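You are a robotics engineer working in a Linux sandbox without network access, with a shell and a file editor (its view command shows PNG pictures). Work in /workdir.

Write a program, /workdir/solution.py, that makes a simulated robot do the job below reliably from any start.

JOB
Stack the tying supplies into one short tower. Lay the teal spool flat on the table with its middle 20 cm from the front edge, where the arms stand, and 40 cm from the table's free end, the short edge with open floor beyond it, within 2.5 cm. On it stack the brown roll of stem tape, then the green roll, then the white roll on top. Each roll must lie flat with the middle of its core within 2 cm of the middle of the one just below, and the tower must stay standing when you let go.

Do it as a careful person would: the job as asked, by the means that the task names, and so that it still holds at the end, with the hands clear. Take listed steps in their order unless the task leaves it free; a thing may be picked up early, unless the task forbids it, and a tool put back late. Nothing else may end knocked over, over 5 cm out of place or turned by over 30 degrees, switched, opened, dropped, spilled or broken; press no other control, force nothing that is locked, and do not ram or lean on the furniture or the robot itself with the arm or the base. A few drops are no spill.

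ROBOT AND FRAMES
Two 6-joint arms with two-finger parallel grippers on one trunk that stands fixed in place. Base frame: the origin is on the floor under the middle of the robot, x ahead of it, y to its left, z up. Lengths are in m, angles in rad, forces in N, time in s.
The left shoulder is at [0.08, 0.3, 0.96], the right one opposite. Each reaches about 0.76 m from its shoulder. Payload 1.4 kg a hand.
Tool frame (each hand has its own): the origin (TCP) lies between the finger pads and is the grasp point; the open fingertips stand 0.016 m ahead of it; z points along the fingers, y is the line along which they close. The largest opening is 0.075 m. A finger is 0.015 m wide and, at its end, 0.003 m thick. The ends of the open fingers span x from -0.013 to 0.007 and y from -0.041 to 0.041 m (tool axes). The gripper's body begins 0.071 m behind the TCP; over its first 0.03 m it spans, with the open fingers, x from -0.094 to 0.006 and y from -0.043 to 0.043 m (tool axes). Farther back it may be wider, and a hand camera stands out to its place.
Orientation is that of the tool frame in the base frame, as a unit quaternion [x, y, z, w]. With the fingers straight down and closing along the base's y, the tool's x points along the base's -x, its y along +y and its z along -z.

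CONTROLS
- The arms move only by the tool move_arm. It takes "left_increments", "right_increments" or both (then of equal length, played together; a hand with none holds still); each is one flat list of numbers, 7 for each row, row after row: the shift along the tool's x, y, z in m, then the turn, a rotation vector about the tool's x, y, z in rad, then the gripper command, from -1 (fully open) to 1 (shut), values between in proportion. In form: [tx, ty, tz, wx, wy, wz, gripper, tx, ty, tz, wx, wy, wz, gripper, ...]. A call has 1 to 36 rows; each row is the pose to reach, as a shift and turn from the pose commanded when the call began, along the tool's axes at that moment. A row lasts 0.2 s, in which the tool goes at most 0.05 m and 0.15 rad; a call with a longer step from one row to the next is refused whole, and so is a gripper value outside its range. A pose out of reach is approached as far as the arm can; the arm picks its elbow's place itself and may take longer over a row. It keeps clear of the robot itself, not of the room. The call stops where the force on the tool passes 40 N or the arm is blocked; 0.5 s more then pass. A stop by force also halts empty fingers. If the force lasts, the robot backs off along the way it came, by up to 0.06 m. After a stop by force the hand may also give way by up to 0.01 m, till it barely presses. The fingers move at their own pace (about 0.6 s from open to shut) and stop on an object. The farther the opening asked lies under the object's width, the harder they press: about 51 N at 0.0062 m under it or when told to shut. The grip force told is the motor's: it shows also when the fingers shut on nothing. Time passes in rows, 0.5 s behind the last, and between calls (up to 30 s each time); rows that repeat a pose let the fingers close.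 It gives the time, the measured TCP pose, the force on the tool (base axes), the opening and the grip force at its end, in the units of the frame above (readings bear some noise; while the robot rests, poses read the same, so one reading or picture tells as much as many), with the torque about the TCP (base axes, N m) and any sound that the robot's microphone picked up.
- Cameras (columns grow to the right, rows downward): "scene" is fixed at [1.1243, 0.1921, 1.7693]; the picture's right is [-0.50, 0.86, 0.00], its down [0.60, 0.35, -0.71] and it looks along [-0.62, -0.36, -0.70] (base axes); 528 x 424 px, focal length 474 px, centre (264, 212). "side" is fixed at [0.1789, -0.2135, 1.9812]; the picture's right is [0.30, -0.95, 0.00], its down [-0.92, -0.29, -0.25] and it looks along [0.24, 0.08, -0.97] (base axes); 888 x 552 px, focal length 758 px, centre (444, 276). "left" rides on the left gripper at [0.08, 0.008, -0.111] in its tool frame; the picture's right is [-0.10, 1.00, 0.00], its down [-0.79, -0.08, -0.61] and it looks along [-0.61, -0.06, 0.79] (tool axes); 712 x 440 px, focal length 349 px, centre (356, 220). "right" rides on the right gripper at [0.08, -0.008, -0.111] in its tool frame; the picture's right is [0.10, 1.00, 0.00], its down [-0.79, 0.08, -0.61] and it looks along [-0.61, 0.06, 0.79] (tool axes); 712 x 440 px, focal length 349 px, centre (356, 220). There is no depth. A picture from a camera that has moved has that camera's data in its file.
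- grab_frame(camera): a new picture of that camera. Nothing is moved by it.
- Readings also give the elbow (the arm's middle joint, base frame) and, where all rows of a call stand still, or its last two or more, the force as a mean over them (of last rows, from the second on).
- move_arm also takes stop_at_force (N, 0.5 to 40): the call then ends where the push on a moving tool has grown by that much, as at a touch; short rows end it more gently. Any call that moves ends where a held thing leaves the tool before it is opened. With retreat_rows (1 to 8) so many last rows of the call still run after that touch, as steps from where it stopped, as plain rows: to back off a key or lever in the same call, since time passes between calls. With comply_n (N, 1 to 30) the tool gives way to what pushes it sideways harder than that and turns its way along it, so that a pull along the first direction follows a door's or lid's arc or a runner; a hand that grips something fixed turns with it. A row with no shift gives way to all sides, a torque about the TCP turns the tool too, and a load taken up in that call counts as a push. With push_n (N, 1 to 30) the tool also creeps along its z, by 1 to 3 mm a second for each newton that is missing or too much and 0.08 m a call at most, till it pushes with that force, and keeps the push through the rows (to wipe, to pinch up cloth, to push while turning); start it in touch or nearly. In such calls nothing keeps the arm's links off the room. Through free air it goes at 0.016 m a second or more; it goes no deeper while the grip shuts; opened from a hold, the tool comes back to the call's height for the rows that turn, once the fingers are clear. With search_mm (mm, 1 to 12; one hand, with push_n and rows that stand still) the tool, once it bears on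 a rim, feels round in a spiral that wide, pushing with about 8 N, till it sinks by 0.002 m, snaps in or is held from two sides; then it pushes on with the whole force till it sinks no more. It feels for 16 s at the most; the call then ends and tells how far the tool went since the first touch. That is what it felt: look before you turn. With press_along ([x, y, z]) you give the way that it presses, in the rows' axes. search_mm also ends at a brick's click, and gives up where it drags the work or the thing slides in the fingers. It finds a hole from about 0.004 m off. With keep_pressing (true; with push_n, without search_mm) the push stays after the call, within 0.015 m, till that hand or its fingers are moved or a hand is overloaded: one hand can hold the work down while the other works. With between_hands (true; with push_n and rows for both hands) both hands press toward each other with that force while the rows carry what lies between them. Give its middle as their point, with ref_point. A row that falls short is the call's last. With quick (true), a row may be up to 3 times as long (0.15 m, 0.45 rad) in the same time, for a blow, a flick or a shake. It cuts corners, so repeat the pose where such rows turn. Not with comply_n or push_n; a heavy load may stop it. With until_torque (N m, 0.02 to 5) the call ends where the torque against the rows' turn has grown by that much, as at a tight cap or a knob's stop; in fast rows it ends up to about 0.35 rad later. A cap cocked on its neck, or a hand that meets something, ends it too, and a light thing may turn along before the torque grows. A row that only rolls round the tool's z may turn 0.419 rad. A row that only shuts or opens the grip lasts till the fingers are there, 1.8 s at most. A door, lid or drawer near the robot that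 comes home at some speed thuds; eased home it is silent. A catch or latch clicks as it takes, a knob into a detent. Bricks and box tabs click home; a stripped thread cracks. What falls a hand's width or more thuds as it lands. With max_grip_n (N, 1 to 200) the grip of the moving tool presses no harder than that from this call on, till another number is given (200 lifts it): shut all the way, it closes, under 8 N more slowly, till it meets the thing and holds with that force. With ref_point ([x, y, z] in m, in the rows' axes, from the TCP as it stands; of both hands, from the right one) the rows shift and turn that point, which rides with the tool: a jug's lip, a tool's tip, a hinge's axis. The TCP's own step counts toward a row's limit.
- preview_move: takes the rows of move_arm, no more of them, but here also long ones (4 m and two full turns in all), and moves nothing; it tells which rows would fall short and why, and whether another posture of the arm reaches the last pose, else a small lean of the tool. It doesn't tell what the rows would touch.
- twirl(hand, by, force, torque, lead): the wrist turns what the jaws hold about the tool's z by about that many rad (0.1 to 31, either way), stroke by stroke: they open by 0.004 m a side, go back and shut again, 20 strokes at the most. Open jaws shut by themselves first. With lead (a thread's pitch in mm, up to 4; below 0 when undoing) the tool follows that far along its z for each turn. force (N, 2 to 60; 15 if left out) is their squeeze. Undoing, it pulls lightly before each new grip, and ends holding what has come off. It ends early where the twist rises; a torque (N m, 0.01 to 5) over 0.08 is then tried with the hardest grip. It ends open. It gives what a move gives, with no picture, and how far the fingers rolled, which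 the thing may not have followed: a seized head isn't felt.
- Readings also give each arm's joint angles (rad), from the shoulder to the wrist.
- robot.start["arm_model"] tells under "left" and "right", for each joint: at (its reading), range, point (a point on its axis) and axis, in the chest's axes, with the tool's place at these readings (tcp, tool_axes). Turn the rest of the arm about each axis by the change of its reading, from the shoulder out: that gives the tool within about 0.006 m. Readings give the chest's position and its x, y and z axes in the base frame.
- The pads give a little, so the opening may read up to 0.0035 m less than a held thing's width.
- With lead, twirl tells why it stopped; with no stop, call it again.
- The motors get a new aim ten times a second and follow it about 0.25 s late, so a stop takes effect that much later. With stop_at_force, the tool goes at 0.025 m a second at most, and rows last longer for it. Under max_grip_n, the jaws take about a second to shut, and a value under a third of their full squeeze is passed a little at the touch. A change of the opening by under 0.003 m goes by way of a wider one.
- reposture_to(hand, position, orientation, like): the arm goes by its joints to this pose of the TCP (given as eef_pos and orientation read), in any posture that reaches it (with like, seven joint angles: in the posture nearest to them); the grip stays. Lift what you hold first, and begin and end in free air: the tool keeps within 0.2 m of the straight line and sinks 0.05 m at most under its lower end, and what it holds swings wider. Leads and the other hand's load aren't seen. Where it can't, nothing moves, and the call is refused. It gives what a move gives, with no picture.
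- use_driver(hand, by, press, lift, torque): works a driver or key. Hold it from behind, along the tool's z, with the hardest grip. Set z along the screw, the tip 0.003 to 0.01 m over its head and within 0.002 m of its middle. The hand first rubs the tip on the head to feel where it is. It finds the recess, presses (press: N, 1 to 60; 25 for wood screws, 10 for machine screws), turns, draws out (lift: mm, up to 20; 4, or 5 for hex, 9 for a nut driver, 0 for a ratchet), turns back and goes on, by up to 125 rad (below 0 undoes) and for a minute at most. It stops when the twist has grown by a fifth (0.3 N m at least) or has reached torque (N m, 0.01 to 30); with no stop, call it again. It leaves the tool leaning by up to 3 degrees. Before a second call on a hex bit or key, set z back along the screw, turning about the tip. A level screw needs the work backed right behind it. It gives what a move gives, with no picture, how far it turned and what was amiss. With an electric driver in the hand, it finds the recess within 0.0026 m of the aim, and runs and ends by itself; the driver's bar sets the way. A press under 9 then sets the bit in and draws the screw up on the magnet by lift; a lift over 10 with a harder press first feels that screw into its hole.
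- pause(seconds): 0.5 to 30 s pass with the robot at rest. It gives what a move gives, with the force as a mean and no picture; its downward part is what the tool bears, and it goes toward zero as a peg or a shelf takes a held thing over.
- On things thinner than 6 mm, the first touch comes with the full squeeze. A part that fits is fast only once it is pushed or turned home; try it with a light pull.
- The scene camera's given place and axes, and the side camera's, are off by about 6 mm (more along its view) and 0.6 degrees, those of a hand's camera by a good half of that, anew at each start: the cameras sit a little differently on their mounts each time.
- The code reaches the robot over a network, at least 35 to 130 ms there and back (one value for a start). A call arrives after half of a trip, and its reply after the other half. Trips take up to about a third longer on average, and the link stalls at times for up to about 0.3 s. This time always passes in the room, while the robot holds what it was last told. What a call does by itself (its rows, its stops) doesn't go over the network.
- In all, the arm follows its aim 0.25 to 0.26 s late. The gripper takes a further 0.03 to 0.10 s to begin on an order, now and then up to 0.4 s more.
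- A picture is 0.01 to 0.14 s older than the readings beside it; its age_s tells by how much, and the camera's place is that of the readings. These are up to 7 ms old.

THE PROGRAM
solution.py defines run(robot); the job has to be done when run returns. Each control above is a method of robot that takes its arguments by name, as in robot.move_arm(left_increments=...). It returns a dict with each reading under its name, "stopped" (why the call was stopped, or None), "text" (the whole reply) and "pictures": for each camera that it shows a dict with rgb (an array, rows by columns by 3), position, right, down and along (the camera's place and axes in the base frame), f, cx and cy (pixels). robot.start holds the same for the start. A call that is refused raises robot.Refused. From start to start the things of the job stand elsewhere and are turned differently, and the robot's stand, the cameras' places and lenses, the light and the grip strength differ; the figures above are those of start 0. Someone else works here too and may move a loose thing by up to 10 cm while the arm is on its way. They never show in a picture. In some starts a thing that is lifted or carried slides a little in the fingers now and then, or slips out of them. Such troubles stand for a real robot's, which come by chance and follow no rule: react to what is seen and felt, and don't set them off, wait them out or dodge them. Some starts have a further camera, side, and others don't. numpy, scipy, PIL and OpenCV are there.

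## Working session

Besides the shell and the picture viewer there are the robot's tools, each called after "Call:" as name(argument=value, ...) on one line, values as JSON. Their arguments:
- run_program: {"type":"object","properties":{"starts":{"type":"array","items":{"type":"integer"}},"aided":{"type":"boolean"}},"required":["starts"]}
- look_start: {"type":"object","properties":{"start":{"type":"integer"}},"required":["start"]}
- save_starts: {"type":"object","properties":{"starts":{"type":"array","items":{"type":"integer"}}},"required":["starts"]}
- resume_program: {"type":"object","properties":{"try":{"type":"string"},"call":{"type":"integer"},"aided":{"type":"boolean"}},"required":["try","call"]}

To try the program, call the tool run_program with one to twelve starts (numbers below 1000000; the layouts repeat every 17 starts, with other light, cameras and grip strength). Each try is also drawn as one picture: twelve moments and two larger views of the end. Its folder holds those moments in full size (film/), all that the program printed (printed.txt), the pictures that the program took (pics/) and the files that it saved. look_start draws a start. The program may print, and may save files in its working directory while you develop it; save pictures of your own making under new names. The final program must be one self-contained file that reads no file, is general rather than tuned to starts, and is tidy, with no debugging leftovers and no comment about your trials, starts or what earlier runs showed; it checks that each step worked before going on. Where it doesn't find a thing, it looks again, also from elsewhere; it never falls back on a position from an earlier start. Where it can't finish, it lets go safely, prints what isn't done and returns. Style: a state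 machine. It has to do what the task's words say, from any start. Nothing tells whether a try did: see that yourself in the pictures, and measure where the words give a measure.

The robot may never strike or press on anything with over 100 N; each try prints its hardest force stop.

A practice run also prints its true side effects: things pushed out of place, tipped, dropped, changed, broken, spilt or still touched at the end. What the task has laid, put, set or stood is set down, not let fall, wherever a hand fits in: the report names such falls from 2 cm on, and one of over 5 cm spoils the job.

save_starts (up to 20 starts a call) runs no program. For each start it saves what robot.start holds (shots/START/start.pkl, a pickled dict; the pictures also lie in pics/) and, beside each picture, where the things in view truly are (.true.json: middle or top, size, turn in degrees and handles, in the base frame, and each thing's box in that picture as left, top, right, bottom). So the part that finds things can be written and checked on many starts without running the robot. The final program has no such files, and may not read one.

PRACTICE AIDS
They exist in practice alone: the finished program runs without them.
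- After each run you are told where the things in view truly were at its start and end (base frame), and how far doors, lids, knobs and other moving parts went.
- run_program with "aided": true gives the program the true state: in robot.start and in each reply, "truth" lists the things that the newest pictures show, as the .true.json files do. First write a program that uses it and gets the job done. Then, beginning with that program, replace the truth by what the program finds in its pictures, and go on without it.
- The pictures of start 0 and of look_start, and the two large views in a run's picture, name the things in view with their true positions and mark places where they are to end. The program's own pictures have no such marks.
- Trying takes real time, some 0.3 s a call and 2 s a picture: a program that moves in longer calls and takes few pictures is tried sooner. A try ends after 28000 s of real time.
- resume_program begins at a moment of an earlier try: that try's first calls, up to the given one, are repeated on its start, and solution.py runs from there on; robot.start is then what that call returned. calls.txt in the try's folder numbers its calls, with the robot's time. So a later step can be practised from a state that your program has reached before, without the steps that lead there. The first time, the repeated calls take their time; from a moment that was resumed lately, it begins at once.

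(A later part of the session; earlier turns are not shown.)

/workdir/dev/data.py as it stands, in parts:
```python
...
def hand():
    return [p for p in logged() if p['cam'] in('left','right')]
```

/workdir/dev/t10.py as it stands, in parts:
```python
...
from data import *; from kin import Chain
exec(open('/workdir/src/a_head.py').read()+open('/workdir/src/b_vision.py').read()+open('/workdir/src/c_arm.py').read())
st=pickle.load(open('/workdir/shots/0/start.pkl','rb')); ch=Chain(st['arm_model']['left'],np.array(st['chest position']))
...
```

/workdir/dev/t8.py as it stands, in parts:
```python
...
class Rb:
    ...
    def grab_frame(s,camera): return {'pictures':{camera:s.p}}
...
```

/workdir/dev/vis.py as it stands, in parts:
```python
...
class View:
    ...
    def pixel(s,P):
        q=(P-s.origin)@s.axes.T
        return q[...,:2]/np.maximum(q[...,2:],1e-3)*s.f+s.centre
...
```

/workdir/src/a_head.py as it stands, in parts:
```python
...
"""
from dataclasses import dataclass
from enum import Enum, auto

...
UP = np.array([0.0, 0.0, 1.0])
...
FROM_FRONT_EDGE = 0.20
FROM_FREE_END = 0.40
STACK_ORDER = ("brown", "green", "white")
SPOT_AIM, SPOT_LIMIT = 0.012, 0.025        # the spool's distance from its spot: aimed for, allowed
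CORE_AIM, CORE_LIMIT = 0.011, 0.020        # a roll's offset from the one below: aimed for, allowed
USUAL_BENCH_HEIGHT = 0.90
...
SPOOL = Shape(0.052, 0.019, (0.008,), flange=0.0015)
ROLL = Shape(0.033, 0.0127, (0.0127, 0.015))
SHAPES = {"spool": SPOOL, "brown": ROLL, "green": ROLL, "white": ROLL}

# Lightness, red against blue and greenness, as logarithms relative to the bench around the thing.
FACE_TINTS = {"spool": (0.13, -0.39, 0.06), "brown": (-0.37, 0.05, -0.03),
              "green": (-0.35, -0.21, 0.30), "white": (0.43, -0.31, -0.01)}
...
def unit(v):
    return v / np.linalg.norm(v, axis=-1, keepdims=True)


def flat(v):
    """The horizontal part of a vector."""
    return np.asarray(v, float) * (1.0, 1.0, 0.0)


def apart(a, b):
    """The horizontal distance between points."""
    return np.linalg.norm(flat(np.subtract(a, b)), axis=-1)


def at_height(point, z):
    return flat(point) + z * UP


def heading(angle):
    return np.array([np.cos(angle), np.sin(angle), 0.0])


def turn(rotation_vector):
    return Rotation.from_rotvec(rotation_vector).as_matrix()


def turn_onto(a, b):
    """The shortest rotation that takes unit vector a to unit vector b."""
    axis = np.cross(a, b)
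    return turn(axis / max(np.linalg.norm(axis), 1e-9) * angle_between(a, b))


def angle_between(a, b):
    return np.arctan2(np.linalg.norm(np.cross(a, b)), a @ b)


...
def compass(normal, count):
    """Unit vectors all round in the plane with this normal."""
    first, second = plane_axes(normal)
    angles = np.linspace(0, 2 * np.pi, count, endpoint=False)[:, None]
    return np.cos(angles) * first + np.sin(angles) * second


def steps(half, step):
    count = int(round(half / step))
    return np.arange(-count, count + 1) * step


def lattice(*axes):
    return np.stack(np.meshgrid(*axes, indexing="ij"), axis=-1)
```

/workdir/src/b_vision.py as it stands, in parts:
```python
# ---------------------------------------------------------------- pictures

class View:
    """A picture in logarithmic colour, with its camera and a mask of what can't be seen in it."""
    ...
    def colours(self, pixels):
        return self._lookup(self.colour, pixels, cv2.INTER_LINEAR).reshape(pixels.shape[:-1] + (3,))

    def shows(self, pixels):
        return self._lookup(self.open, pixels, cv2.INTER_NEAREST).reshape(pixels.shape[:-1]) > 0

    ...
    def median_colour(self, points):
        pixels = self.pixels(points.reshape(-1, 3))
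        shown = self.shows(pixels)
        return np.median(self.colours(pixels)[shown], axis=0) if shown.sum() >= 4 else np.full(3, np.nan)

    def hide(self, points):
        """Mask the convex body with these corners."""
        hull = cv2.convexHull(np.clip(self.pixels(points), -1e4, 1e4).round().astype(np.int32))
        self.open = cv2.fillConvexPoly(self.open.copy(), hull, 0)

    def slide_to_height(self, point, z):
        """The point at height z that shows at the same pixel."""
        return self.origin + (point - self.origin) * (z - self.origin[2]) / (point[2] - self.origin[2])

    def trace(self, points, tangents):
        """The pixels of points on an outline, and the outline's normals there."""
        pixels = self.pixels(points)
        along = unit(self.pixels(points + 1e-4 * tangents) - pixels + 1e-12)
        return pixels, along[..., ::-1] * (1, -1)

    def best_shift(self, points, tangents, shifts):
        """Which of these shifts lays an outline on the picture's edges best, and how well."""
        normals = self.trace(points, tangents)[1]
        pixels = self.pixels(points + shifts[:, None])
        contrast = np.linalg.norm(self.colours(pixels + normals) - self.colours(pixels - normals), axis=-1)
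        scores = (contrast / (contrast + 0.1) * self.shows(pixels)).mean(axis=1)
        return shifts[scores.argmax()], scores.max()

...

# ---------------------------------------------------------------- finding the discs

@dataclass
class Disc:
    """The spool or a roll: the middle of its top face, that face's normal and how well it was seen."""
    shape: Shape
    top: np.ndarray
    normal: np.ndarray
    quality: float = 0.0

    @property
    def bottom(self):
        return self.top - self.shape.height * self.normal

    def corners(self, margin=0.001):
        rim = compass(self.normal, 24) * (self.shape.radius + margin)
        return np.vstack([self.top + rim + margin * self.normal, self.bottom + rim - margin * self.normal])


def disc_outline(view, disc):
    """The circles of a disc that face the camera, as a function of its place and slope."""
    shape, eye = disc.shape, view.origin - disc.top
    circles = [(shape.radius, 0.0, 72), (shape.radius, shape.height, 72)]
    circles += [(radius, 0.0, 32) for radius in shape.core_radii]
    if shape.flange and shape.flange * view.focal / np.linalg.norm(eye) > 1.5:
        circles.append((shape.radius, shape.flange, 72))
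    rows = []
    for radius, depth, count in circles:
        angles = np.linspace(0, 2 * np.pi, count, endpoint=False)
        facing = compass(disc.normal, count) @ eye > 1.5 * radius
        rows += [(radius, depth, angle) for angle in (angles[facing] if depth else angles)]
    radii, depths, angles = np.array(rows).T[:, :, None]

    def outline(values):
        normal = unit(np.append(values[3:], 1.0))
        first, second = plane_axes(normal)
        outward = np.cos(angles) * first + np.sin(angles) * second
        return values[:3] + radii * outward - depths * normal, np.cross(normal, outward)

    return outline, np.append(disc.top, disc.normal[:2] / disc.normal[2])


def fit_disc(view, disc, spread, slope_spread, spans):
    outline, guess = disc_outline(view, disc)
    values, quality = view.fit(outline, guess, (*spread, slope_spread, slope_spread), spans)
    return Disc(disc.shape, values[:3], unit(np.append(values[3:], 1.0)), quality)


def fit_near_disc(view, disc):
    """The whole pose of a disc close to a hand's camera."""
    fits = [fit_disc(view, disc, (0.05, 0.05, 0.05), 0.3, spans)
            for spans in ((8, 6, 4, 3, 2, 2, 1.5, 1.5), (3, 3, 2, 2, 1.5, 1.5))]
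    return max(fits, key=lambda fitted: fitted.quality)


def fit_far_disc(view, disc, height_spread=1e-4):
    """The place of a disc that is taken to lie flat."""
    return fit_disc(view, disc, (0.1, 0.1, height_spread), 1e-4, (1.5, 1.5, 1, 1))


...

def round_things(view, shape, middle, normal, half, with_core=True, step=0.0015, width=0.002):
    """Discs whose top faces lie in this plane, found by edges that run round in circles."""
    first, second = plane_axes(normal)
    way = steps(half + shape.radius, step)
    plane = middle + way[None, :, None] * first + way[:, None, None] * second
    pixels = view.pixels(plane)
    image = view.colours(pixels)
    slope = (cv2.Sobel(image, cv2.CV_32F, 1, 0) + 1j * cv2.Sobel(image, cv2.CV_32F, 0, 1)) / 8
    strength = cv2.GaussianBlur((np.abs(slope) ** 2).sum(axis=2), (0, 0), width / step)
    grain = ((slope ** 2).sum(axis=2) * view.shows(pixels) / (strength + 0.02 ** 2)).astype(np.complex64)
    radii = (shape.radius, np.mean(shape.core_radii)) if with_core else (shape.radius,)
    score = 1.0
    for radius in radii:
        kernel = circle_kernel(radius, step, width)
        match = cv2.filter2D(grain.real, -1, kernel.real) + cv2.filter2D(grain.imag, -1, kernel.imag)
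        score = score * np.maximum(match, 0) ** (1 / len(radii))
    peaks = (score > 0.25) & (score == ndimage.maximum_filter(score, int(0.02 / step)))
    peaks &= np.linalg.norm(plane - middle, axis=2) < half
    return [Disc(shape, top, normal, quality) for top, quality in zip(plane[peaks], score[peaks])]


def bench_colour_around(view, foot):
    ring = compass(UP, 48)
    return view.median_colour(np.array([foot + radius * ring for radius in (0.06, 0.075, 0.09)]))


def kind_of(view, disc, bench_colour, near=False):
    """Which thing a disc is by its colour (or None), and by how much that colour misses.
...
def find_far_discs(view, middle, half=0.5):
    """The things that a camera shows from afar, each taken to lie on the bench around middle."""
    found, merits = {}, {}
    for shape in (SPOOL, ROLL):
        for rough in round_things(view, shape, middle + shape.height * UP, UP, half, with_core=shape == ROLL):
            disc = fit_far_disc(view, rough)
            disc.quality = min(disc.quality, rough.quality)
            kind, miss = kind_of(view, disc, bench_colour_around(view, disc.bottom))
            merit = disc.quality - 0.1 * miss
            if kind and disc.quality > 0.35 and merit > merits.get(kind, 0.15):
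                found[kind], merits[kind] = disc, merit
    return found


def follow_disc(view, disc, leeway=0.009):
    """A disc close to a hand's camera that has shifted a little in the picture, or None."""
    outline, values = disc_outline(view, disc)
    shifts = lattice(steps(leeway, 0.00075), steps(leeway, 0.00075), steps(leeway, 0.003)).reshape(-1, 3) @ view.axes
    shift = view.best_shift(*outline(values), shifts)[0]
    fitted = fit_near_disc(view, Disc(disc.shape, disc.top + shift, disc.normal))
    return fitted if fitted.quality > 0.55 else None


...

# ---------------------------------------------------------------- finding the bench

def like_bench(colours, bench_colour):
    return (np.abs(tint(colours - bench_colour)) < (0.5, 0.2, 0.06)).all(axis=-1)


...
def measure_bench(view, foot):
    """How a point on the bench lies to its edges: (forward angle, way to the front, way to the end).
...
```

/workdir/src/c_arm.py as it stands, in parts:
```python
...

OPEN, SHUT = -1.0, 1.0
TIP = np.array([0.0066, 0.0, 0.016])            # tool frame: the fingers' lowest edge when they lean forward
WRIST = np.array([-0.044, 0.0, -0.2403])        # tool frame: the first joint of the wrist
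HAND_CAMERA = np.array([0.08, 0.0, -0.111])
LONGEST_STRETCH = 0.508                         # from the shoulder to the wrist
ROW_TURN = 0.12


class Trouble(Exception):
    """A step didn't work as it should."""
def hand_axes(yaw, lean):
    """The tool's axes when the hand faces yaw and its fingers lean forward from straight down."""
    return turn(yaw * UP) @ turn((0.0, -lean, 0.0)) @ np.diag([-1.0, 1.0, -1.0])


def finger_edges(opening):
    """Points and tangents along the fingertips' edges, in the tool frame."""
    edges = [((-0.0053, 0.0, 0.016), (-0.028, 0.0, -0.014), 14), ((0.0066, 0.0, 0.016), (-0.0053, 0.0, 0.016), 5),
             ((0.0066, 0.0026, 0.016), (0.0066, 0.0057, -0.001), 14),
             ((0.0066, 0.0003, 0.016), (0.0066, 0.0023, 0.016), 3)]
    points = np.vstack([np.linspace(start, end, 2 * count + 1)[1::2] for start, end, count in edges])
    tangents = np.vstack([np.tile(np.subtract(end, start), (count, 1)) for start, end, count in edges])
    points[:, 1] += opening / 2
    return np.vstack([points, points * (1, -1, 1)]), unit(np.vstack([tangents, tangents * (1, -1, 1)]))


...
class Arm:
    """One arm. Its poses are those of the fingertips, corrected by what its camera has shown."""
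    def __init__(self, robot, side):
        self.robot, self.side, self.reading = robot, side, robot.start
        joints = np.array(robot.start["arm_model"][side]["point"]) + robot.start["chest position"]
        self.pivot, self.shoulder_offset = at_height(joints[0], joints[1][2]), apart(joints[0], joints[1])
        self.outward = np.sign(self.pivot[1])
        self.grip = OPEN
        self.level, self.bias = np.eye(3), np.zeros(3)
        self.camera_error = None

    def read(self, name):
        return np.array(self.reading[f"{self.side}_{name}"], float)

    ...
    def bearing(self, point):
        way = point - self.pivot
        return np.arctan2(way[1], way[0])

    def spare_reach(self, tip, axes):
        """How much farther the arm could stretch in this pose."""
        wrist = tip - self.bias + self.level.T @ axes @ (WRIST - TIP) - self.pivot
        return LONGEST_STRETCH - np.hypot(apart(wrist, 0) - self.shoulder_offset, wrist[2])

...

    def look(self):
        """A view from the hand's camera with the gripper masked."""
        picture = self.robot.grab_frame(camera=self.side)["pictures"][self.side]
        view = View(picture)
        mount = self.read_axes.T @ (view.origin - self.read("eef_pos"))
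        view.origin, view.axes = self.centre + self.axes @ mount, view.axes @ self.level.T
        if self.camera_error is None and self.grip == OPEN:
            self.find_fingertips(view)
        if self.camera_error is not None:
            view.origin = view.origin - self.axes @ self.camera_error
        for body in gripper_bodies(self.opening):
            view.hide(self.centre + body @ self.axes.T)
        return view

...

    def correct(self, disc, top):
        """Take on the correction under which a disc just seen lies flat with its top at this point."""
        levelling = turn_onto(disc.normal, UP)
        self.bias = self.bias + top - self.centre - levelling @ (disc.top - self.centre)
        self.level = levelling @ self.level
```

```bash
cd /workdir && python3 - <<'E'
p='/workdir/src/b_vision.py'
s=open(p).read()
s=s.replace('''    def trace(self, points, tangents):''','''    def line_up(self, seen, known):
        """Correct the camera's pose so that a disc seen in the picture lies as it is known to."""
        levelling = turn_onto(seen.normal, known.normal)
        self.origin, self.axes = known.top + levelling @ (self.origin - seen.top), self.axes @ levelling.T

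    def trace(self, points, tangents):''')
s=s.replace('''    """The spool or a roll: the middle of its top face, that face's normal and how well it was seen."""
    shape: Shape
    top: np.ndarray
    normal: np.ndarray
    quality: float = 0.0

    @property
    def bottom(self):
        return self.top - self.shape.height * self.normal
''','''    """The spool or a roll: the middle of its top face, that face's normal and how well it was seen.

    Of a covered disc, one with another on or over it, only the near side is looked for.
    """
    shape: Shape
    top: np.ndarray
    normal: np.ndarray
    quality: float = 0.0
    covered: bool = False

    @property
    def bottom(self):
        return self.top - self.shape.height * self.normal

    @property
    def slope(self):
        return angle_between(self.normal, UP)
''')
s=s.replace('''    circles += [(radius, 0.0, 32) for radius in shape.core_radii]
''','''    if not disc.covered:
        circles += [(radius, 0.0, 32) for radius in shape.core_radii]
''')
s=s.replace('''        facing = compass(disc.normal, count) @ eye > 1.5 * radius
        rows += [(radius, depth, angle) for angle in (angles[facing] if depth else angles)]
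''','''        least_facing = 1.5 * radius if depth else -radius if disc.covered else -np.inf
        rows += [(radius, depth, angle) for angle in angles[compass(disc.normal, count) @ eye > least_facing]]
''')
s=s.replace('''    return Disc(disc.shape, values[:3], unit(np.append(values[3:], 1.0)), quality)
''','''    return replace(disc, top=values[:3], normal=unit(np.append(values[3:], 1.0)), quality=quality)
''')
a=s.index('def follow_disc'); b=s.index('# ---------------------------------------------------------------- finding the bench')
s=s[:a]+'''def follow_disc(view, disc):
    """A disc close to a hand's camera that may have shifted a little in the picture, or None."""
    outline, values = disc_outline(view, disc)
    shifts = lattice(steps(0.009, 0.00075), steps(0.009, 0.00075), steps(0.009, 0.003)).reshape(-1, 3) @ view.axes
    shift = view.best_shift(*outline(values), shifts)[0]
    fitted = fit_near_disc(view, replace(disc, top=disc.top + shift))
    return fitted if fitted.quality > WELL_SEEN else None


def follow_covered_disc(view, disc):
    """A flat disc of known height within a tower, or None."""
    disc = replace(disc, normal=UP, covered=True)
    outline, values = disc_outline(view, disc)
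    shifts = lattice(steps(0.018, 0.001), steps(0.018, 0.001), [0.0]).reshape(-1, 3)
    fitted = fit_flat_disc(view, replace(disc, top=disc.top + view.best_shift(*outline(values), shifts)[0]))
    return fitted if fitted.quality > WELL_SEEN else None


def find_near_disc(view, kind, expected, half, bench_height):
    """A thing within half of where it is expected, in a hand's view of uncertain height and slope, or None."""
    sideways = unit(np.cross(UP, view.axes[2]))
    camera_slopes = [turn(pitch * sideways) for pitch in np.radians((-4, 0, 4))]
    as_expected = [(slope @ (expected.top - view.origin), slope @ expected.normal) for slope in camera_slopes]
    leaning = [(expected.top - view.origin, unit(UP + steepness * way))
               for steepness in (0.2, 0.4) for way in compass(UP, 8)]
    for planes in (as_expected, leaning) if expected.shape == ROLL and half < 0.1 else (as_expected,):
        roughs = [rough for way, normal in planes for scale in (0.9, 1.0, 1.1)
                  for rough in round_things(view, expected.shape, view.origin + scale * way, normal, half)]
        best, best_merit = None, 0.0
        for rough in sorted(roughs, key=lambda disc: -disc.quality)[:10]:
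            disc = fit_near_disc(view, replace(rough, covered=expected.covered))
            around = bench_colour_around(view, disc.top - (expected.top[2] - bench_height) * UP)
            seen_kind, miss = kind_of(view, disc, around, near=True)
            if seen_kind == kind and disc.quality > WELL_SEEN and disc.quality - 0.1 * miss > best_merit:
                best, best_merit = disc, disc.quality - 0.1 * miss
        if best:
            return best
    return None


'''+s[b:]
s=s.replace('fit_far_disc','fit_flat_disc')
s=s.replace('def round_things(view, shape, middle, normal, half, with_core=True, step','def round_things(view, shape, middle, normal, half, step')
s=s.replace('if with_core else (shape.radius,)','if shape == ROLL else (shape.radius,)')
s=s.replace(', UP, half, with_core=shape == ROLL)',', UP, half)')
s=s.replace('''# ---------------------------------------------------------------- finding the discs

@dataclass''','''# ---------------------------------------------------------------- finding the discs

WELL_SEEN = 0.55                                # the share of an outline that must lie on edges


@dataclass''')
open(p,'w').write(s)

p='/workdir/src/a_head.py'
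s=open(p).read()
s=s.replace('from dataclasses import dataclass\n','from dataclasses import dataclass, replace\n')
s=s.replace('''def turn(rotation_vector):''','''def apart_from_line(points, start, end):
    """The horizontal distance of points from the straight stretch between start and end."""
    way = flat(end - start)
    share = np.clip((points - start) @ way / max(way @ way, 1e-9), 0.0, 1.0)
    return apart(points, start + share[..., None] * way)


def turn(rotation_vector):''')
open(p,'w').write(s)

p='/workdir/src/c_arm.py'
s=open(p).read()
s=s.replace('''ROW_TURN = 0.12
''','''LEANS = np.radians(np.arange(33, 53))           # from the best liked to the farthest reaching
ROW_TURN = 0.12
''')
s=s.replace('''def finger_edges(opening):''','''def facing(axes):
    return unit(flat(axes[:, 2] - axes[:, 0]))


def finger_edges(opening):''')
s=s.replace('''        self.level, self.bias = np.eye(3), np.zeros(3)
        self.camera_error = None
''','''        self.aim, self.aim_axes = self.read("eef_pos"), self.read_axes
        self.level, self.bias, self.corrected = np.eye(3), np.zeros(3), False
        self.camera_error = None
''')
a=s.index('    def spare_reach'); b=s.index('    def look(self)')
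s=s[:a]+'''    def least_lean(self, tip, yaw):
        """The steepest of the usual leans with which the arm reaches this point, or infinity."""
        for lean in LEANS:
            wrist = tip - self.bias + self.level.T @ hand_axes(yaw, lean) @ (WRIST - TIP) - self.pivot
            if np.hypot(apart(wrist, 0) - self.shoulder_offset, wrist[2]) < LONGEST_STRETCH:
                return lean
        return np.inf

    def axes_towards(self, tip):
        """The hand's axes for reaching straight out to this point."""
        yaw = self.bearing(tip)
        return hand_axes(yaw, min(self.least_lean(tip, yaw), LEANS[-1]))

    def go(self, *poses, pace=0.035, onward=False):
        """Go through (tip, axes) poses in straight lines, pace metres a row.

        The soft joints leave the hand behind its aim. An onward move keeps that lag, so that a
        short step is made in full and a push stays.
        """
        lag = self.read("eef_pos") - self.aim if onward else 0.0
        path = [(self.aim, self.aim_axes)]
        for tip, axes in poses:
            start, start_axes = path[-1]
            way = tip - axes @ TIP - self.bias - lag - start
            swing = Rotation.from_matrix(self.level.T @ axes @ start_axes.T).as_rotvec()
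            count = int(max(np.linalg.norm(way) / pace, np.linalg.norm(swing) / ROW_TURN)) + 1
            path += [(start + way * share, turn(swing * share) @ start_axes)
                     for share in np.arange(1, count + 1) / count]
        for first in range(1, len(path), 36):
            if not self.send(path[first:first + 36]):
                break

    def send(self, path, **options):
        """Play one row for each aim of the path. Returns whether the last one was within reach."""
        rows = [(*(self.aim_axes.T @ (aim - self.aim)), *Rotation.from_matrix(self.aim_axes.T @ axes).as_rotvec(),
                 self.grip) for aim, axes in path]
        self.reading = self.robot.move_arm(**{f"{self.side}_increments": np.ravel(rows).tolist()}, **options)
        self.aim, self.aim_axes = path[-1]
        missed = re.findall(r"row (\\d+)", "".join(re.findall(r"out of reach.*", self.reading["text"])))
        fell_short = str(len(path)) in missed
        if fell_short or self.reading["stopped"]:
            self.aim, self.aim_axes = self.read("eef_pos"), self.read_axes
        if self.reading["stopped"]:
            raise Trouble(f"the {self.side} arm was stopped: {self.reading['stopped']}")
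        return not fell_short

    def settle(self, tip, axes, tolerance=0.0015, pace=0.015):
        """Go to a pose and take up what the joints' friction leaves of the way."""
        self.go((tip, axes), pace=pace)
        for _ in range(4):
            if np.linalg.norm(tip - self.tip) < tolerance:
                return
            if np.linalg.norm(tip - self.tip + self.aim - self.read("eef_pos")) > 0.028:
                raise Trouble(f"the {self.side} hand is held up")
            self.go((tip, axes), pace=pace, onward=True)

    def set_grip(self, grip):
        self.grip = grip
        self.send([(self.aim, self.aim_axes)] * 2, max_grip_n=GRIP_FORCE)

'''+s[b:]
a=s.index('    def correct(self')
s=s[:a]+'''    def correct(self, seen, known):
        """Take on the correction under which a disc just seen lies as it is known to."""
        levelling = turn_onto(seen.normal, known.normal)
        self.bias = self.bias + known.top - self.centre - levelling @ (seen.top - self.centre)
        self.level, self.corrected = levelling @ self.level, True
'''
s=s.replace('OPEN, SHUT = -1.0, 1.0\n','OPEN, SHUT = -1.0, 1.0\nGRIP_FORCE = 25\n')
open(p,'w').write(s)
p='/workdir/src/a_head.py'
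s=open(p).read()
s=s.replace('from dataclasses import','import re\nfrom dataclasses import')
open(p,'w').write(s)
E
cat > src/d_plan.py <<'E'


# ---------------------------------------------------------------- planning

CELL = 0.005
WANTED_GAP = 0.025                              # kept free round a thing that is slid, where there is room
HOLE_DEPTH = 0.007                              # how deep the shut fingertips go into a disc's hole
FLAT = np.radians(7)                            # a disc that slopes more leans on something
BLOCKED = 1e4

# The hand's low parts in the tool frame with their radii: the open fingers' outer edges and the camera.
LOW_PARTS = np.array([(0.0066, 0.04, 0.016, 0.001), (-0.005, 0.04, 0.016, 0.001), (0.0066, 0.043, 0.0, 0.001),
                      (0.0066, 0.052, -0.025, 0.001), (0.0066, 0.078, -0.06, 0.001), (*HAND_CAMERA, 0.016)])
LOW_PARTS = np.vstack([LOW_PARTS, LOW_PARTS * (1, -1, 1, 1)])


class Bench:
    """The bench's top round the spool's spot: its edges, and where pictures have shown it bare."""

    def __init__(self, spot, forward, end_side):
        self.spot = spot
        offsets = lattice(steps(0.22, CELL), steps(0.45, CELL))
        self.cells = spot + offsets @ np.array([heading(forward), heading(forward + np.pi / 2)])
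        self.to_edge = np.minimum(FROM_FRONT_EDGE + offsets[..., 0], FROM_FREE_END - end_side * offsets[..., 1])
        self.bare, self.to_clutter = {}, None

    def note(self, camera, view, discs):
        """Mark as bare what this view shows in the bench's colour or as one of the job's own discs."""
        pixels = view.pixels(self.cells)
        colour = view.median_colour(self.cells[(apart(self.cells, self.spot) < 0.2) & (self.to_edge > 0)])
        self.bare[camera] = view.shows(pixels) & (like_bench(view.colours(pixels), colour)
                                                  | ~view.without(discs, 0.008).shows(pixels))
        bare = np.any(list(self.bare.values()), axis=0) | (self.to_edge < 0.015)
        self.to_clutter = ndimage.distance_transform_edt(bare) * CELL

    def nearest_cell(self, point):
        return np.unravel_index(apart(self.cells, point).argmin(), self.to_edge.shape)

    def gaps(self, shape, others):
        """The room round a disc on each cell: to other discs and the edges, and to the clutter."""
        gaps = [apart(self.cells, other.top) - other.shape.radius - shape.radius for other in others]
        return np.min(gaps + [self.to_edge - 0.6 * shape.radius], axis=0), self.to_clutter - shape.radius

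    def route(self, arm, disc, others, end_costs):
        """The cheapest way for an arm to slide a disc: its cost, its points and its narrowest gap."""
        start = self.nearest_cell(disc.top)
        gaps, clutter_gaps = self.gaps(disc.shape, others)
        stretch = apart(self.cells, arm.pivot)
        costs = (1 + 30 * np.maximum(1 - gaps / WANTED_GAP, 0) ** 2 + 50 * np.maximum(stretch - 0.58, 0)
                 + 30 * np.clip(1 - clutter_gaps / WANTED_GAP, 0, 1.2) ** 2
                 + BLOCKED * ((gaps < min(0.003, gaps[start] - 0.001)) | (stretch > 0.665) | (stretch < 0.22)))
        numbers = np.arange(costs.size).reshape(costs.shape)
        hops = ((0, 1), (1, 0), (1, 1), (1, -1), (1, 2), (2, 1), (1, -2), (2, -1))
        froms = np.tile(numbers[2:-2, 2:-2].ravel(), (len(hops), 1))
        tos = froms + (np.array(hops) @ (costs.shape[1], 1))[:, None]
        weights = np.linalg.norm(hops, axis=1)[:, None] * (costs.flat[froms] + costs.flat[tos]) / 2
        graph = sparse.csr_matrix((weights.ravel(), (froms.ravel(), tos.ravel())), shape=(costs.size, costs.size))
        totals, previous = dijkstra(graph, directed=False, indices=numbers[start], return_predecessors=True)
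        totals = totals + end_costs.ravel()
        way = [totals.argmin()]
        while previous[way[0]] >= 0:
            way.insert(0, previous[way[0]])
        cost = totals[way[-1]] if len(way) > 1 else np.inf
        return cost, self.cells.reshape(-1, 3)[way], np.minimum(gaps, clutter_gaps).flat[way].min()


def hand_gap(tip, axes, discs):
    """How far the open hand keeps from these discs, beside or above them."""
    points, radii = tip + (LOW_PARTS[:, :3] - TIP) @ axes.T, LOW_PARTS[:, 3]
    return min((np.maximum(apart(points, disc.top) - disc.shape.radius, points[:, 2] - disc.top[2]) - radii).min()
               for disc in discs)


def grip_point(roll, yaw):
    """Where the fingertips go to grip a roll across its middle."""
    return roll.bottom - 0.002 * heading(yaw) + 0.0015 * UP


def plan_grip(arms, bench, roll, others, foot):
    """The best (arm, axes) to pick up a roll and set it down at foot, or None."""
    options = []
    for arm in arms:
        lean_there = arm.least_lean(foot + 0.01 * UP, arm.bearing(foot))
        for offset in np.radians(steps(50, 10)):
            yaw = arm.bearing(roll.top) + offset
            tip = grip_point(roll, yaw)
            lean = max(arm.least_lean(tip, yaw), lean_there - np.radians(4))
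            if lean > np.radians(49) or apart(tip, arm.pivot) < 0.25:
                continue
            axes = hand_axes(yaw, lean)
            gap = min(hand_gap(tip - back * (heading(yaw) - 0.9 * UP), axes, others) for back in (0.0, 0.01, 0.02))
            clutter_gap = min(bench.to_clutter[bench.nearest_cell(tip + side * axes[:, 1])] for side in (-0.04, 0.04))
            if gap > 0.004:
                cost = 0.3 * abs(offset) + lean + 40 * max(0.014 - gap, 0) + 25 * max(0.012 - clutter_gap, 0)
                options.append((cost + 0.3 * apart(tip, arm.pivot), arm, axes))
    return min(options, key=lambda option: option[0])[1:] if options else None


def agreed(values, tolerance=0.012):
    """The mean of the two closest values if they agree, else NaN."""
    values = np.sort([value for value in values if np.isfinite(value)])
    if len(values) < 2 or np.diff(values).min() > tolerance:
        return np.nan
    first = np.diff(values).argmin()
    return values[first:first + 2].mean()
E
cat > src/e_job.py <<'E'


# ---------------------------------------------------------------- the job

MOST_SETBACKS = 12
MOST_DECISIONS = 25
TRAVEL_HEIGHT = 0.10                            # of the fingertips over the bench
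CARRY_GAP = 0.013                               # between a carried roll and what it passes over


class State(Enum):
    SURVEY = auto()                             # find the things from afar
    DECIDE = auto()                             # choose the next step from how the things lie
    SLIDE = auto()                              # slide a disc with the fingertips in its hole
    PICK = auto()                               # grip a roll and lift it
    STACK = auto()                              # set the held roll on the tower
    SET_ASIDE = auto()                          # set the held roll on a bare part of the bench
    INSPECT = auto()                            # measure the tower from near
    RECOVER = auto()                            # get the hand clear after a setback
    DONE = auto()
    GIVE_UP = auto()


@dataclass
class Step:
    """What is being done: with which thing and arm, along which route or with which grip."""
    kind: str
    arm: Arm
    route: np.ndarray = None
    axes: np.ndarray = None
    then: State = State.SURVEY


class Job:
    def __init__(self, robot):
        self.robot = robot
        self.arms = [Arm(robot, side) for side in ("left", "right")]
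        self.cameras = [camera for camera in ("side", "scene") if camera in robot.start["pictures"]]
        self.camera_shifts = {}                 # bring the fixed cameras into line with the first one
        self.height = USUAL_BENCH_HEIGHT
        self.bench = None
        self.things = {}                        # the discs by kind, as last seen
        self.misses = dict.fromkeys(SHAPES, 0)  # how often in a row a hand didn't find each where it was seen
        self.step = None
        self.load = None                        # the held roll in the tool frame
        self.spool_slides = self.decisions = 0

    def run(self):
        actions = {State.SURVEY: self.survey, State.DECIDE: self.decide, State.SLIDE: self.slide,
                   State.PICK: self.pick, State.STACK: self.stack, State.SET_ASIDE: self.set_aside,
                   State.INSPECT: self.inspect, State.RECOVER: self.recover}
        state, setbacks = State.SURVEY, 0
        while state not in (State.DONE, State.GIVE_UP):
            try:
                state = actions[state]()
            except (Trouble, self.robot.Refused) as trouble:
                print(f"Setback in {state.name}: {trouble}")
                setbacks += 1
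                state = State.RECOVER if setbacks < MOST_SETBACKS else State.GIVE_UP
        if state is State.GIVE_UP:
            self.let_go()
        self.report()

    # ------------------------------------------------------------ what is known

    def others(self, kind):
        return [disc for other, disc in self.things.items() if other != kind]

    def raised(self):
        """The rolls that don't lie flat on the bench, the lowest first."""
        kinds = [kind for kind, disc in self.things.items() if disc.bottom[2] > self.height + 0.003]
        return sorted(kinds, key=lambda kind: self.things[kind].top[2])

    def tower(self, tolerance=CORE_AIM):
        """The spool and the rolls that lie on it as they should."""
        tower = ["spool"]
        for kind in STACK_ORDER:
            roll, below = self.things.get(kind), self.things[tower[-1]]
            if (roll is None or roll.slope > FLAT or abs(roll.bottom[2] - below.top[2]) > 0.004
                    or apart(roll.top, below.top) > tolerance):
                break
            tower.append(kind)
        return tower

    def summit(self):
        return max(disc.top[2] for disc in self.things.values())

    def held(self):
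        arm = self.step.arm
        return Disc(ROLL, arm.centre + arm.axes @ self.load.top, arm.axes @ self.load.normal)

    def note_load(self, roll):
        arm = self.step.arm
        self.load = Disc(ROLL, arm.axes.T @ (roll.top - arm.centre), arm.axes.T @ roll.normal)

    def note_spool(self, spool):
        """Take on the spool's place, and move along what is known to lie on it."""
        for kind in self.raised() if "spool" in self.things else ():
            self.things[kind].top = self.things[kind].top + spool.top - self.things["spool"].top
        self.things["spool"] = spool

    # ------------------------------------------------------------ SURVEY

    def survey(self):
        found, views = self.look_from_afar()
        doubted = [kind for kind, count in self.misses.items() if count % 3 == 2]
        found = {kind: disc for kind, disc in found.items() if kind not in doubted}
        if "spool" in found:
            self.note_spool(found["spool"])
        for kind in STACK_ORDER:
            clear = kind in found and not self.overlaps_spool(found[kind])
            if clear or kind not in self.raised():
                self.things.pop(kind, None)
            if clear:
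                self.things[kind] = found[kind]
        if "spool" not in found and not self.raised():
            self.things.pop("spool", None)
        if self.bench is None:
            self.search(["spool"], views)
            self.find_spot(views)
        elif "spool" in self.things and len(self.things) < len(SHAPES):
            self.read_tower(self.nearest_arm(self.things["spool"].top))
        self.search(SHAPES, views)
        for camera, view in views.items():
            self.bench.note(camera, view, self.things.values())
        return State.DECIDE

    def overlaps_spool(self, roll):
        return "spool" in self.things and apart(roll.top, self.things["spool"].top) < SPOOL.radius + ROLL.radius - 0.008

    def look_from_afar(self):
        """What the fixed cameras show with the arms out of the way, and their views."""
        self.park(*self.arms)
        found, views = {}, {}
        for camera in self.cameras:
            view = views[camera] = View(self.robot.grab_frame(camera=camera)["pictures"][camera])
            if self.bench is None and not found:
                self.gauge_height(view)
            seen = find_far_discs(view, np.array([0.5, 0.0, self.height]))
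            shared = [found[kind].top - seen[kind].top for kind in seen if kind in found]
            if shared and camera not in self.camera_shifts:
                self.camera_shifts[camera] = flat(np.median(shared, axis=0))
            shift = self.camera_shifts.get(camera, 0.0)
            view.origin = view.origin + shift
            for kind, disc in seen.items():
                found.setdefault(kind, replace(disc, top=disc.top + shift))
        return found, views

    def gauge_height(self, view):
        """Take the bench's height from the spool's size in a picture, where it is clearly not the usual one."""
        for height in USUAL_BENCH_HEIGHT + np.array([0.0, -0.08, 0.08, -0.16, 0.16]):
            spool = find_far_discs(view, np.array([0.5, 0.0, height])).get("spool")
            if spool:
                gauged = fit_flat_disc(view, spool, height_spread=0.2).bottom[2]
                self.height = gauged if abs(gauged - USUAL_BENCH_HEIGHT) > 0.035 else USUAL_BENCH_HEIGHT
                return

    def look_from_above(self, arm, point, turned=0.0):
        """A wide view of the bench round a point, from a raised hand."""
        yaw = arm.bearing(point)
        tip = arm.pivot + np.clip(apart(point, arm.pivot) - 0.2, 0.21, 0.36) * heading(yaw)
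        self.make_way(arm)
        arm.go((at_height(tip, self.height + 0.18), hand_axes(yaw + turned, np.radians(22))))
        return arm.look()

    def search(self, kinds, views):
        """Look for those of these things that are still missing with the hands' cameras."""
        for ahead, aside in ((0.45, 0.12), (0.45, -0.12), (0.62, 0.15), (0.62, -0.15), (0.45, 0.33), (0.45, -0.33)):
            missing = [kind for kind in kinds if kind not in self.things]
            if not missing:
                return
            point = np.array([ahead, aside, self.height])
            arm = self.nearest_arm(point)
            view = views[arm.side] = self.look_from_above(arm, point)
            for kind in missing:
                top = point + SHAPES[kind].height * UP
                disc = find_near_disc(view, kind, Disc(SHAPES[kind], top, UP), 0.22, self.height)
                if disc:
                    self.things[kind] = Disc(disc.shape, at_height(disc.top, top[2]), UP)
        missing = [kind for kind in kinds if kind not in self.things]
        if missing:
            raise Trouble(f"can't find: {', '.join(missing)}")

    def find_spot(self, views):
        """Measure the spool's way to its spot in view after view, until two of them agree."""
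        spool, arm = self.things["spool"], self.nearest_arm(self.things["spool"].top)
        ways = [self.way_to_spot(views[camera]) for camera in self.cameras]
        for turned in np.radians((0, 25, -25)):
            if len(ways) > 1 and np.isfinite([agreed(values) for values in np.array(ways).T[:2]]).all():
                break
            view = self.look_from_above(arm, spool.top, turned)
            seen = find_near_disc(view, "spool", spool, 0.07, self.height)
            if seen:
                view.line_up(seen, spool)
                views[arm.side] = view
                ways.append(self.way_to_spot(view))
        if len(ways) > len(self.cameras) and apart(self.look_from_afar()[0].get("spool", spool).top, spool.top) > 0.006:
            raise Trouble("the spool was moved while the bench was measured")
        ways = np.array(ways)
        if not np.isfinite(ways[:, 1]).any():
            raise Trouble("can't see the bench's edges")
        ahead, aside = (agreed(values) if np.isfinite(agreed(values)) else np.nanmedian(values) for values in ways.T[:2])
        forward = ways[np.argmax(np.abs(ways[:, 0] - ahead) <= 0.007), 2]
        spot = spool.bottom + ahead * heading(forward) + aside * heading(forward + np.pi / 2)
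        self.bench = Bench(spot, forward, ways[np.nanargmin(np.abs(ways[:, 1] - aside)), 3])

    def way_to_spot(self, view):
        """By one view: how far ahead and to the left the spot lies, which way is ahead, and the free end's side."""
        forward, to_front, to_end = measure_bench(view.without(self.things.values(), 0.008), self.things["spool"].bottom)
        return FROM_FRONT_EDGE - to_front, to_end - np.sign(to_end) * FROM_FREE_END, forward, np.sign(to_end)

    # ------------------------------------------------------------ DECIDE

    def decide(self):
        self.decisions += 1
        if self.decisions > MOST_DECISIONS:
            return State.GIVE_UP
        settled = self.raised() or self.spool_slides >= 3
        on_spot = apart(self.things["spool"].top, self.bench.spot) < (SPOT_LIMIT - 0.005 if settled else SPOT_AIM)
        tower = self.tower() if on_spot else ["spool"]
        due = STACK_ORDER[len(tower) - 1:][:1] if on_spot else ()
        strays = [kind for kind in self.raised() if kind not in tower]
        if strays and self.things[strays[-1]].slope > FLAT:
            return self.plan_slide_aside(strays[-1])
        if strays and tuple(strays) != due:
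            return self.plan_pick(strays[-1], self.resting_place(strays[-1]), State.SET_ASIDE)
        if not on_spot:
            return self.plan_spool_slide()
        if due:
            return self.plan_pick(due[0], self.things[tower[-1]].top, State.STACK)
        self.park(*self.arms)
        return State.DONE

    def plan_pick(self, kind, foot, then):
        grip = plan_grip(self.arms, self.bench, self.things[kind], self.others(kind), foot)
        if grip is None:
            return self.plan_slide_aside(kind)
        self.step = Step(kind, grip[0], axes=grip[1], then=then)
        return State.PICK

    def plan_route(self, kind, end_costs):
        """Make the cheapest slide of a thing the next step, and return its narrowest gap."""
        routes = [(*self.bench.route(arm, self.things[kind], self.others(kind), end_costs), arm) for arm in self.arms]
        cost, route, gap, arm = min(routes, key=lambda option: option[0])
        self.step = Step(kind, arm, route=route)
        return gap if np.isfinite(cost) else -np.inf

    def plan_spool_slide(self):
        """Slide the spool to its spot, unless a roll has to make way first."""
        spot, spool = self.bench.spot, self.things["spool"]
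        gap = self.plan_route("spool", 100 * apart(self.bench.cells, spot) / CELL)
        gaps = {kind: apart_from_line(self.things[kind].top, spool.top, spot) - SPOOL.radius - ROLL.radius
                for kind in STACK_ORDER}
        nearest = min(gaps, key=gaps.get)
        if gaps[nearest] < 0.008 and (gap < 0.005 or apart(self.step.route[-1], spot) > CELL):
            return self.plan_slide_aside(nearest)
        self.spool_slides += 1
        return State.SLIDE if np.isfinite(gap) else State.GIVE_UP

    def plan_slide_aside(self, kind):
        return State.SLIDE if np.isfinite(self.plan_route(kind, self.resting_costs(kind))) else State.GIVE_UP

    def resting_costs(self, kind):
        """How badly each cell suits a roll: it should be roomy, in easy reach and out of the spool's way."""
        cells, spot = self.bench.cells, self.bench.spot
        gaps = np.minimum(*self.bench.gaps(ROLL, self.others(kind)))
        gaps = np.minimum(gaps, apart_from_line(cells, self.things["spool"].top, spot) - SPOOL.radius - ROLL.radius)
        stretch = apart(cells, self.nearest_arm(spot).pivot)
        lacks = (0.03 - gaps, stretch - 0.57, 0.3 - stretch, 0.03 - apart(cells, self.things[kind].top))
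        return 200 * np.maximum(lacks, 0).sum(axis=0) / CELL

    def resting_place(self, kind):
        costs = self.resting_costs(kind) + apart(self.bench.cells, self.things[kind].top) / CELL
        return self.bench.cells.reshape(-1, 3)[costs.argmin()]

    # ------------------------------------------------------------ SLIDE

    def slide(self):
        kind, arm = self.step.kind, self.step.arm
        axes = arm.axes_towards(self.things[kind].top + 0.01 * UP)
        if not self.sight(axes):
            return State.DECIDE
        disc = self.things[kind]
        arm.set_grip(SHUT)
        hole = disc.top - 0.002 * facing(axes)
        for height in (0.012, 0.004):
            arm.settle(hole + height * UP, axes)
            self.track()
        if apart(arm.tip, hole) > 0.002:
            arm.settle(hole + 0.004 * UP, axes)
        for _ in range(2):
            arm.go((hole - HOLE_DEPTH * UP, axes), pace=0.005, onward=True)
        self.track()
        if arm.tip[2] > hole[2] - HOLE_DEPTH / 2:
            raise Trouble(f"the fingertips didn't get into the hole of the {NAMES[kind]}")

        seat = (disc.shape.height - HOLE_DEPTH) * UP
        route = ndimage.uniform_filter1d(self.step.route, 3, axis=0, mode="nearest")[1:-1]
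        end = self.step.route[-1]
        arm.go(*[(point + seat, arm.axes_towards(point + seat)) for point in (*route, end)], pace=0.012, onward=True)
        self.things[kind] = disc = self.slid_disc()
        if apart(disc.top, end) > 0.003:
            arm.go((arm.tip + flat(end - disc.top), arm.axes), pace=0.005, onward=True)
            self.things[kind] = self.slid_disc()
        arm.go((arm.tip + 0.03 * UP - 0.005 * facing(arm.axes), arm.axes), pace=0.01)
        arm.set_grip(OPEN)
        return State.SURVEY

    def slid_disc(self):
        """The disc that the fingertips are in, as the hand's camera shows it."""
        kind, arm = self.step.kind, self.step.arm
        shape = SHAPES[kind]
        disc = follow_disc(arm.look(), Disc(shape, at_height(arm.tip, self.height + shape.height), UP))
        if disc is None:
            raise Trouble(f"the {NAMES[kind]} didn't follow the fingertips")
        return Disc(shape, at_height(disc.top, self.height + shape.height), UP)

    # ------------------------------------------------------------ PICK, STACK and SET_ASIDE

    def pick(self):
        kind, arm, axes = self.step.kind, self.step.arm, self.step.axes
        if not self.sight(axes):
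            return State.DECIDE
        roll, ahead = self.things[kind], facing(axes)
        tip = grip_point(roll, np.arctan2(ahead[1], ahead[0]))
        arm.settle(tip - 0.02 * ahead + 0.018 * UP, axes, tolerance=0.003)
        self.track()
        for _ in range(2):
            arm.settle(tip, axes, pace=0.008)
            self.track()
            if np.linalg.norm(arm.tip - tip) < 0.0035:
                break
        if np.linalg.norm(arm.tip - tip) > 0.006:
            raise Trouble(f"the fingers didn't get round the {NAMES[kind]}")
        arm.set_grip(SHUT)
        if not self.grips_roll(arm):
            raise Trouble(f"the fingers didn't close on the {NAMES[kind]}")
        self.note_load(roll)
        return self.step.then

    @staticmethod
    def grips_roll(arm):
        return arm.grip == SHUT and -0.008 < arm.opening - 2 * ROLL.radius < 0.003

    def stack(self):
        kind, arm = self.step.kind, self.step.arm
        below = self.things[("spool", *STACK_ORDER)[STACK_ORDER.index(kind)]]
        axes = self.carry(below.top)
        view, spool = self.check_load(), replace(self.things["spool"], covered=True)
        seen = find_near_disc(view, "spool", spool, 0.04, self.height)
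        if seen is None or abs(seen.top[2] - spool.top[2]) > 0.012:
            raise Trouble("the spool isn't where it was")
        arm.correct(seen, spool)
        self.set_down(below.top, axes)
        return State.INSPECT

    def set_aside(self):
        foot = self.resting_place(self.step.kind)
        self.set_down(foot, self.carry(foot))
        return State.SURVEY

    def carry(self, foot):
        """Carry the held roll to just short of foot: low, and up only where the tower is near.

        Returns the hand's axes for setting the roll down.
        """
        kind, arm = self.step.kind, self.step.arm
        others, start = self.others(kind), self.held().bottom
        tall = [disc for disc in others if disc.top[2] > self.height + SPOOL.height + 0.003]
        low = max(self.height + SPOOL.height, start[2]) + CARRY_GAP
        high = max([low] + [disc.top[2] + CARRY_GAP for disc in tall])
        arm.settle(self.tip_for(at_height(start, low), arm.axes), arm.axes, tolerance=0.005)

        axes = self.levelling_axes(foot)
        end, start_axes = foot - 0.03 * facing(axes), arm.axes
        swing = Rotation.from_matrix(axes @ start_axes.T).as_rotvec()
        for share in np.linspace(0, 1, 41):
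            gate, gate_axes = start + share * (end - start), turn(share * swing) @ start_axes
            if any(apart_from_line(disc.top, gate, gate + gate_axes @ (HAND_CAMERA - TIP)) < 0.11
                   for disc in (*tall, self.things["spool"])):
                break
        arm.go((self.tip_for(at_height(gate, low), gate_axes), gate_axes), pace=0.025)
        self.check_load()
        arm.settle(self.tip_for(at_height(gate, high), gate_axes), gate_axes, tolerance=0.004)
        axes = self.levelling_axes(foot)
        arm.go((self.tip_for(at_height(end, high), axes), axes), pace=0.02, onward=True)
        return axes

    def levelling_axes(self, foot):
        """The hand's axes at foot that hold the roll as level as the arm's reach allows."""
        arm = self.step.arm
        yaw, level_lean = arm.bearing(foot), np.arctan2(-self.load.normal[0], -self.load.normal[2])
        least = arm.least_lean(foot + 0.008 * UP, yaw)
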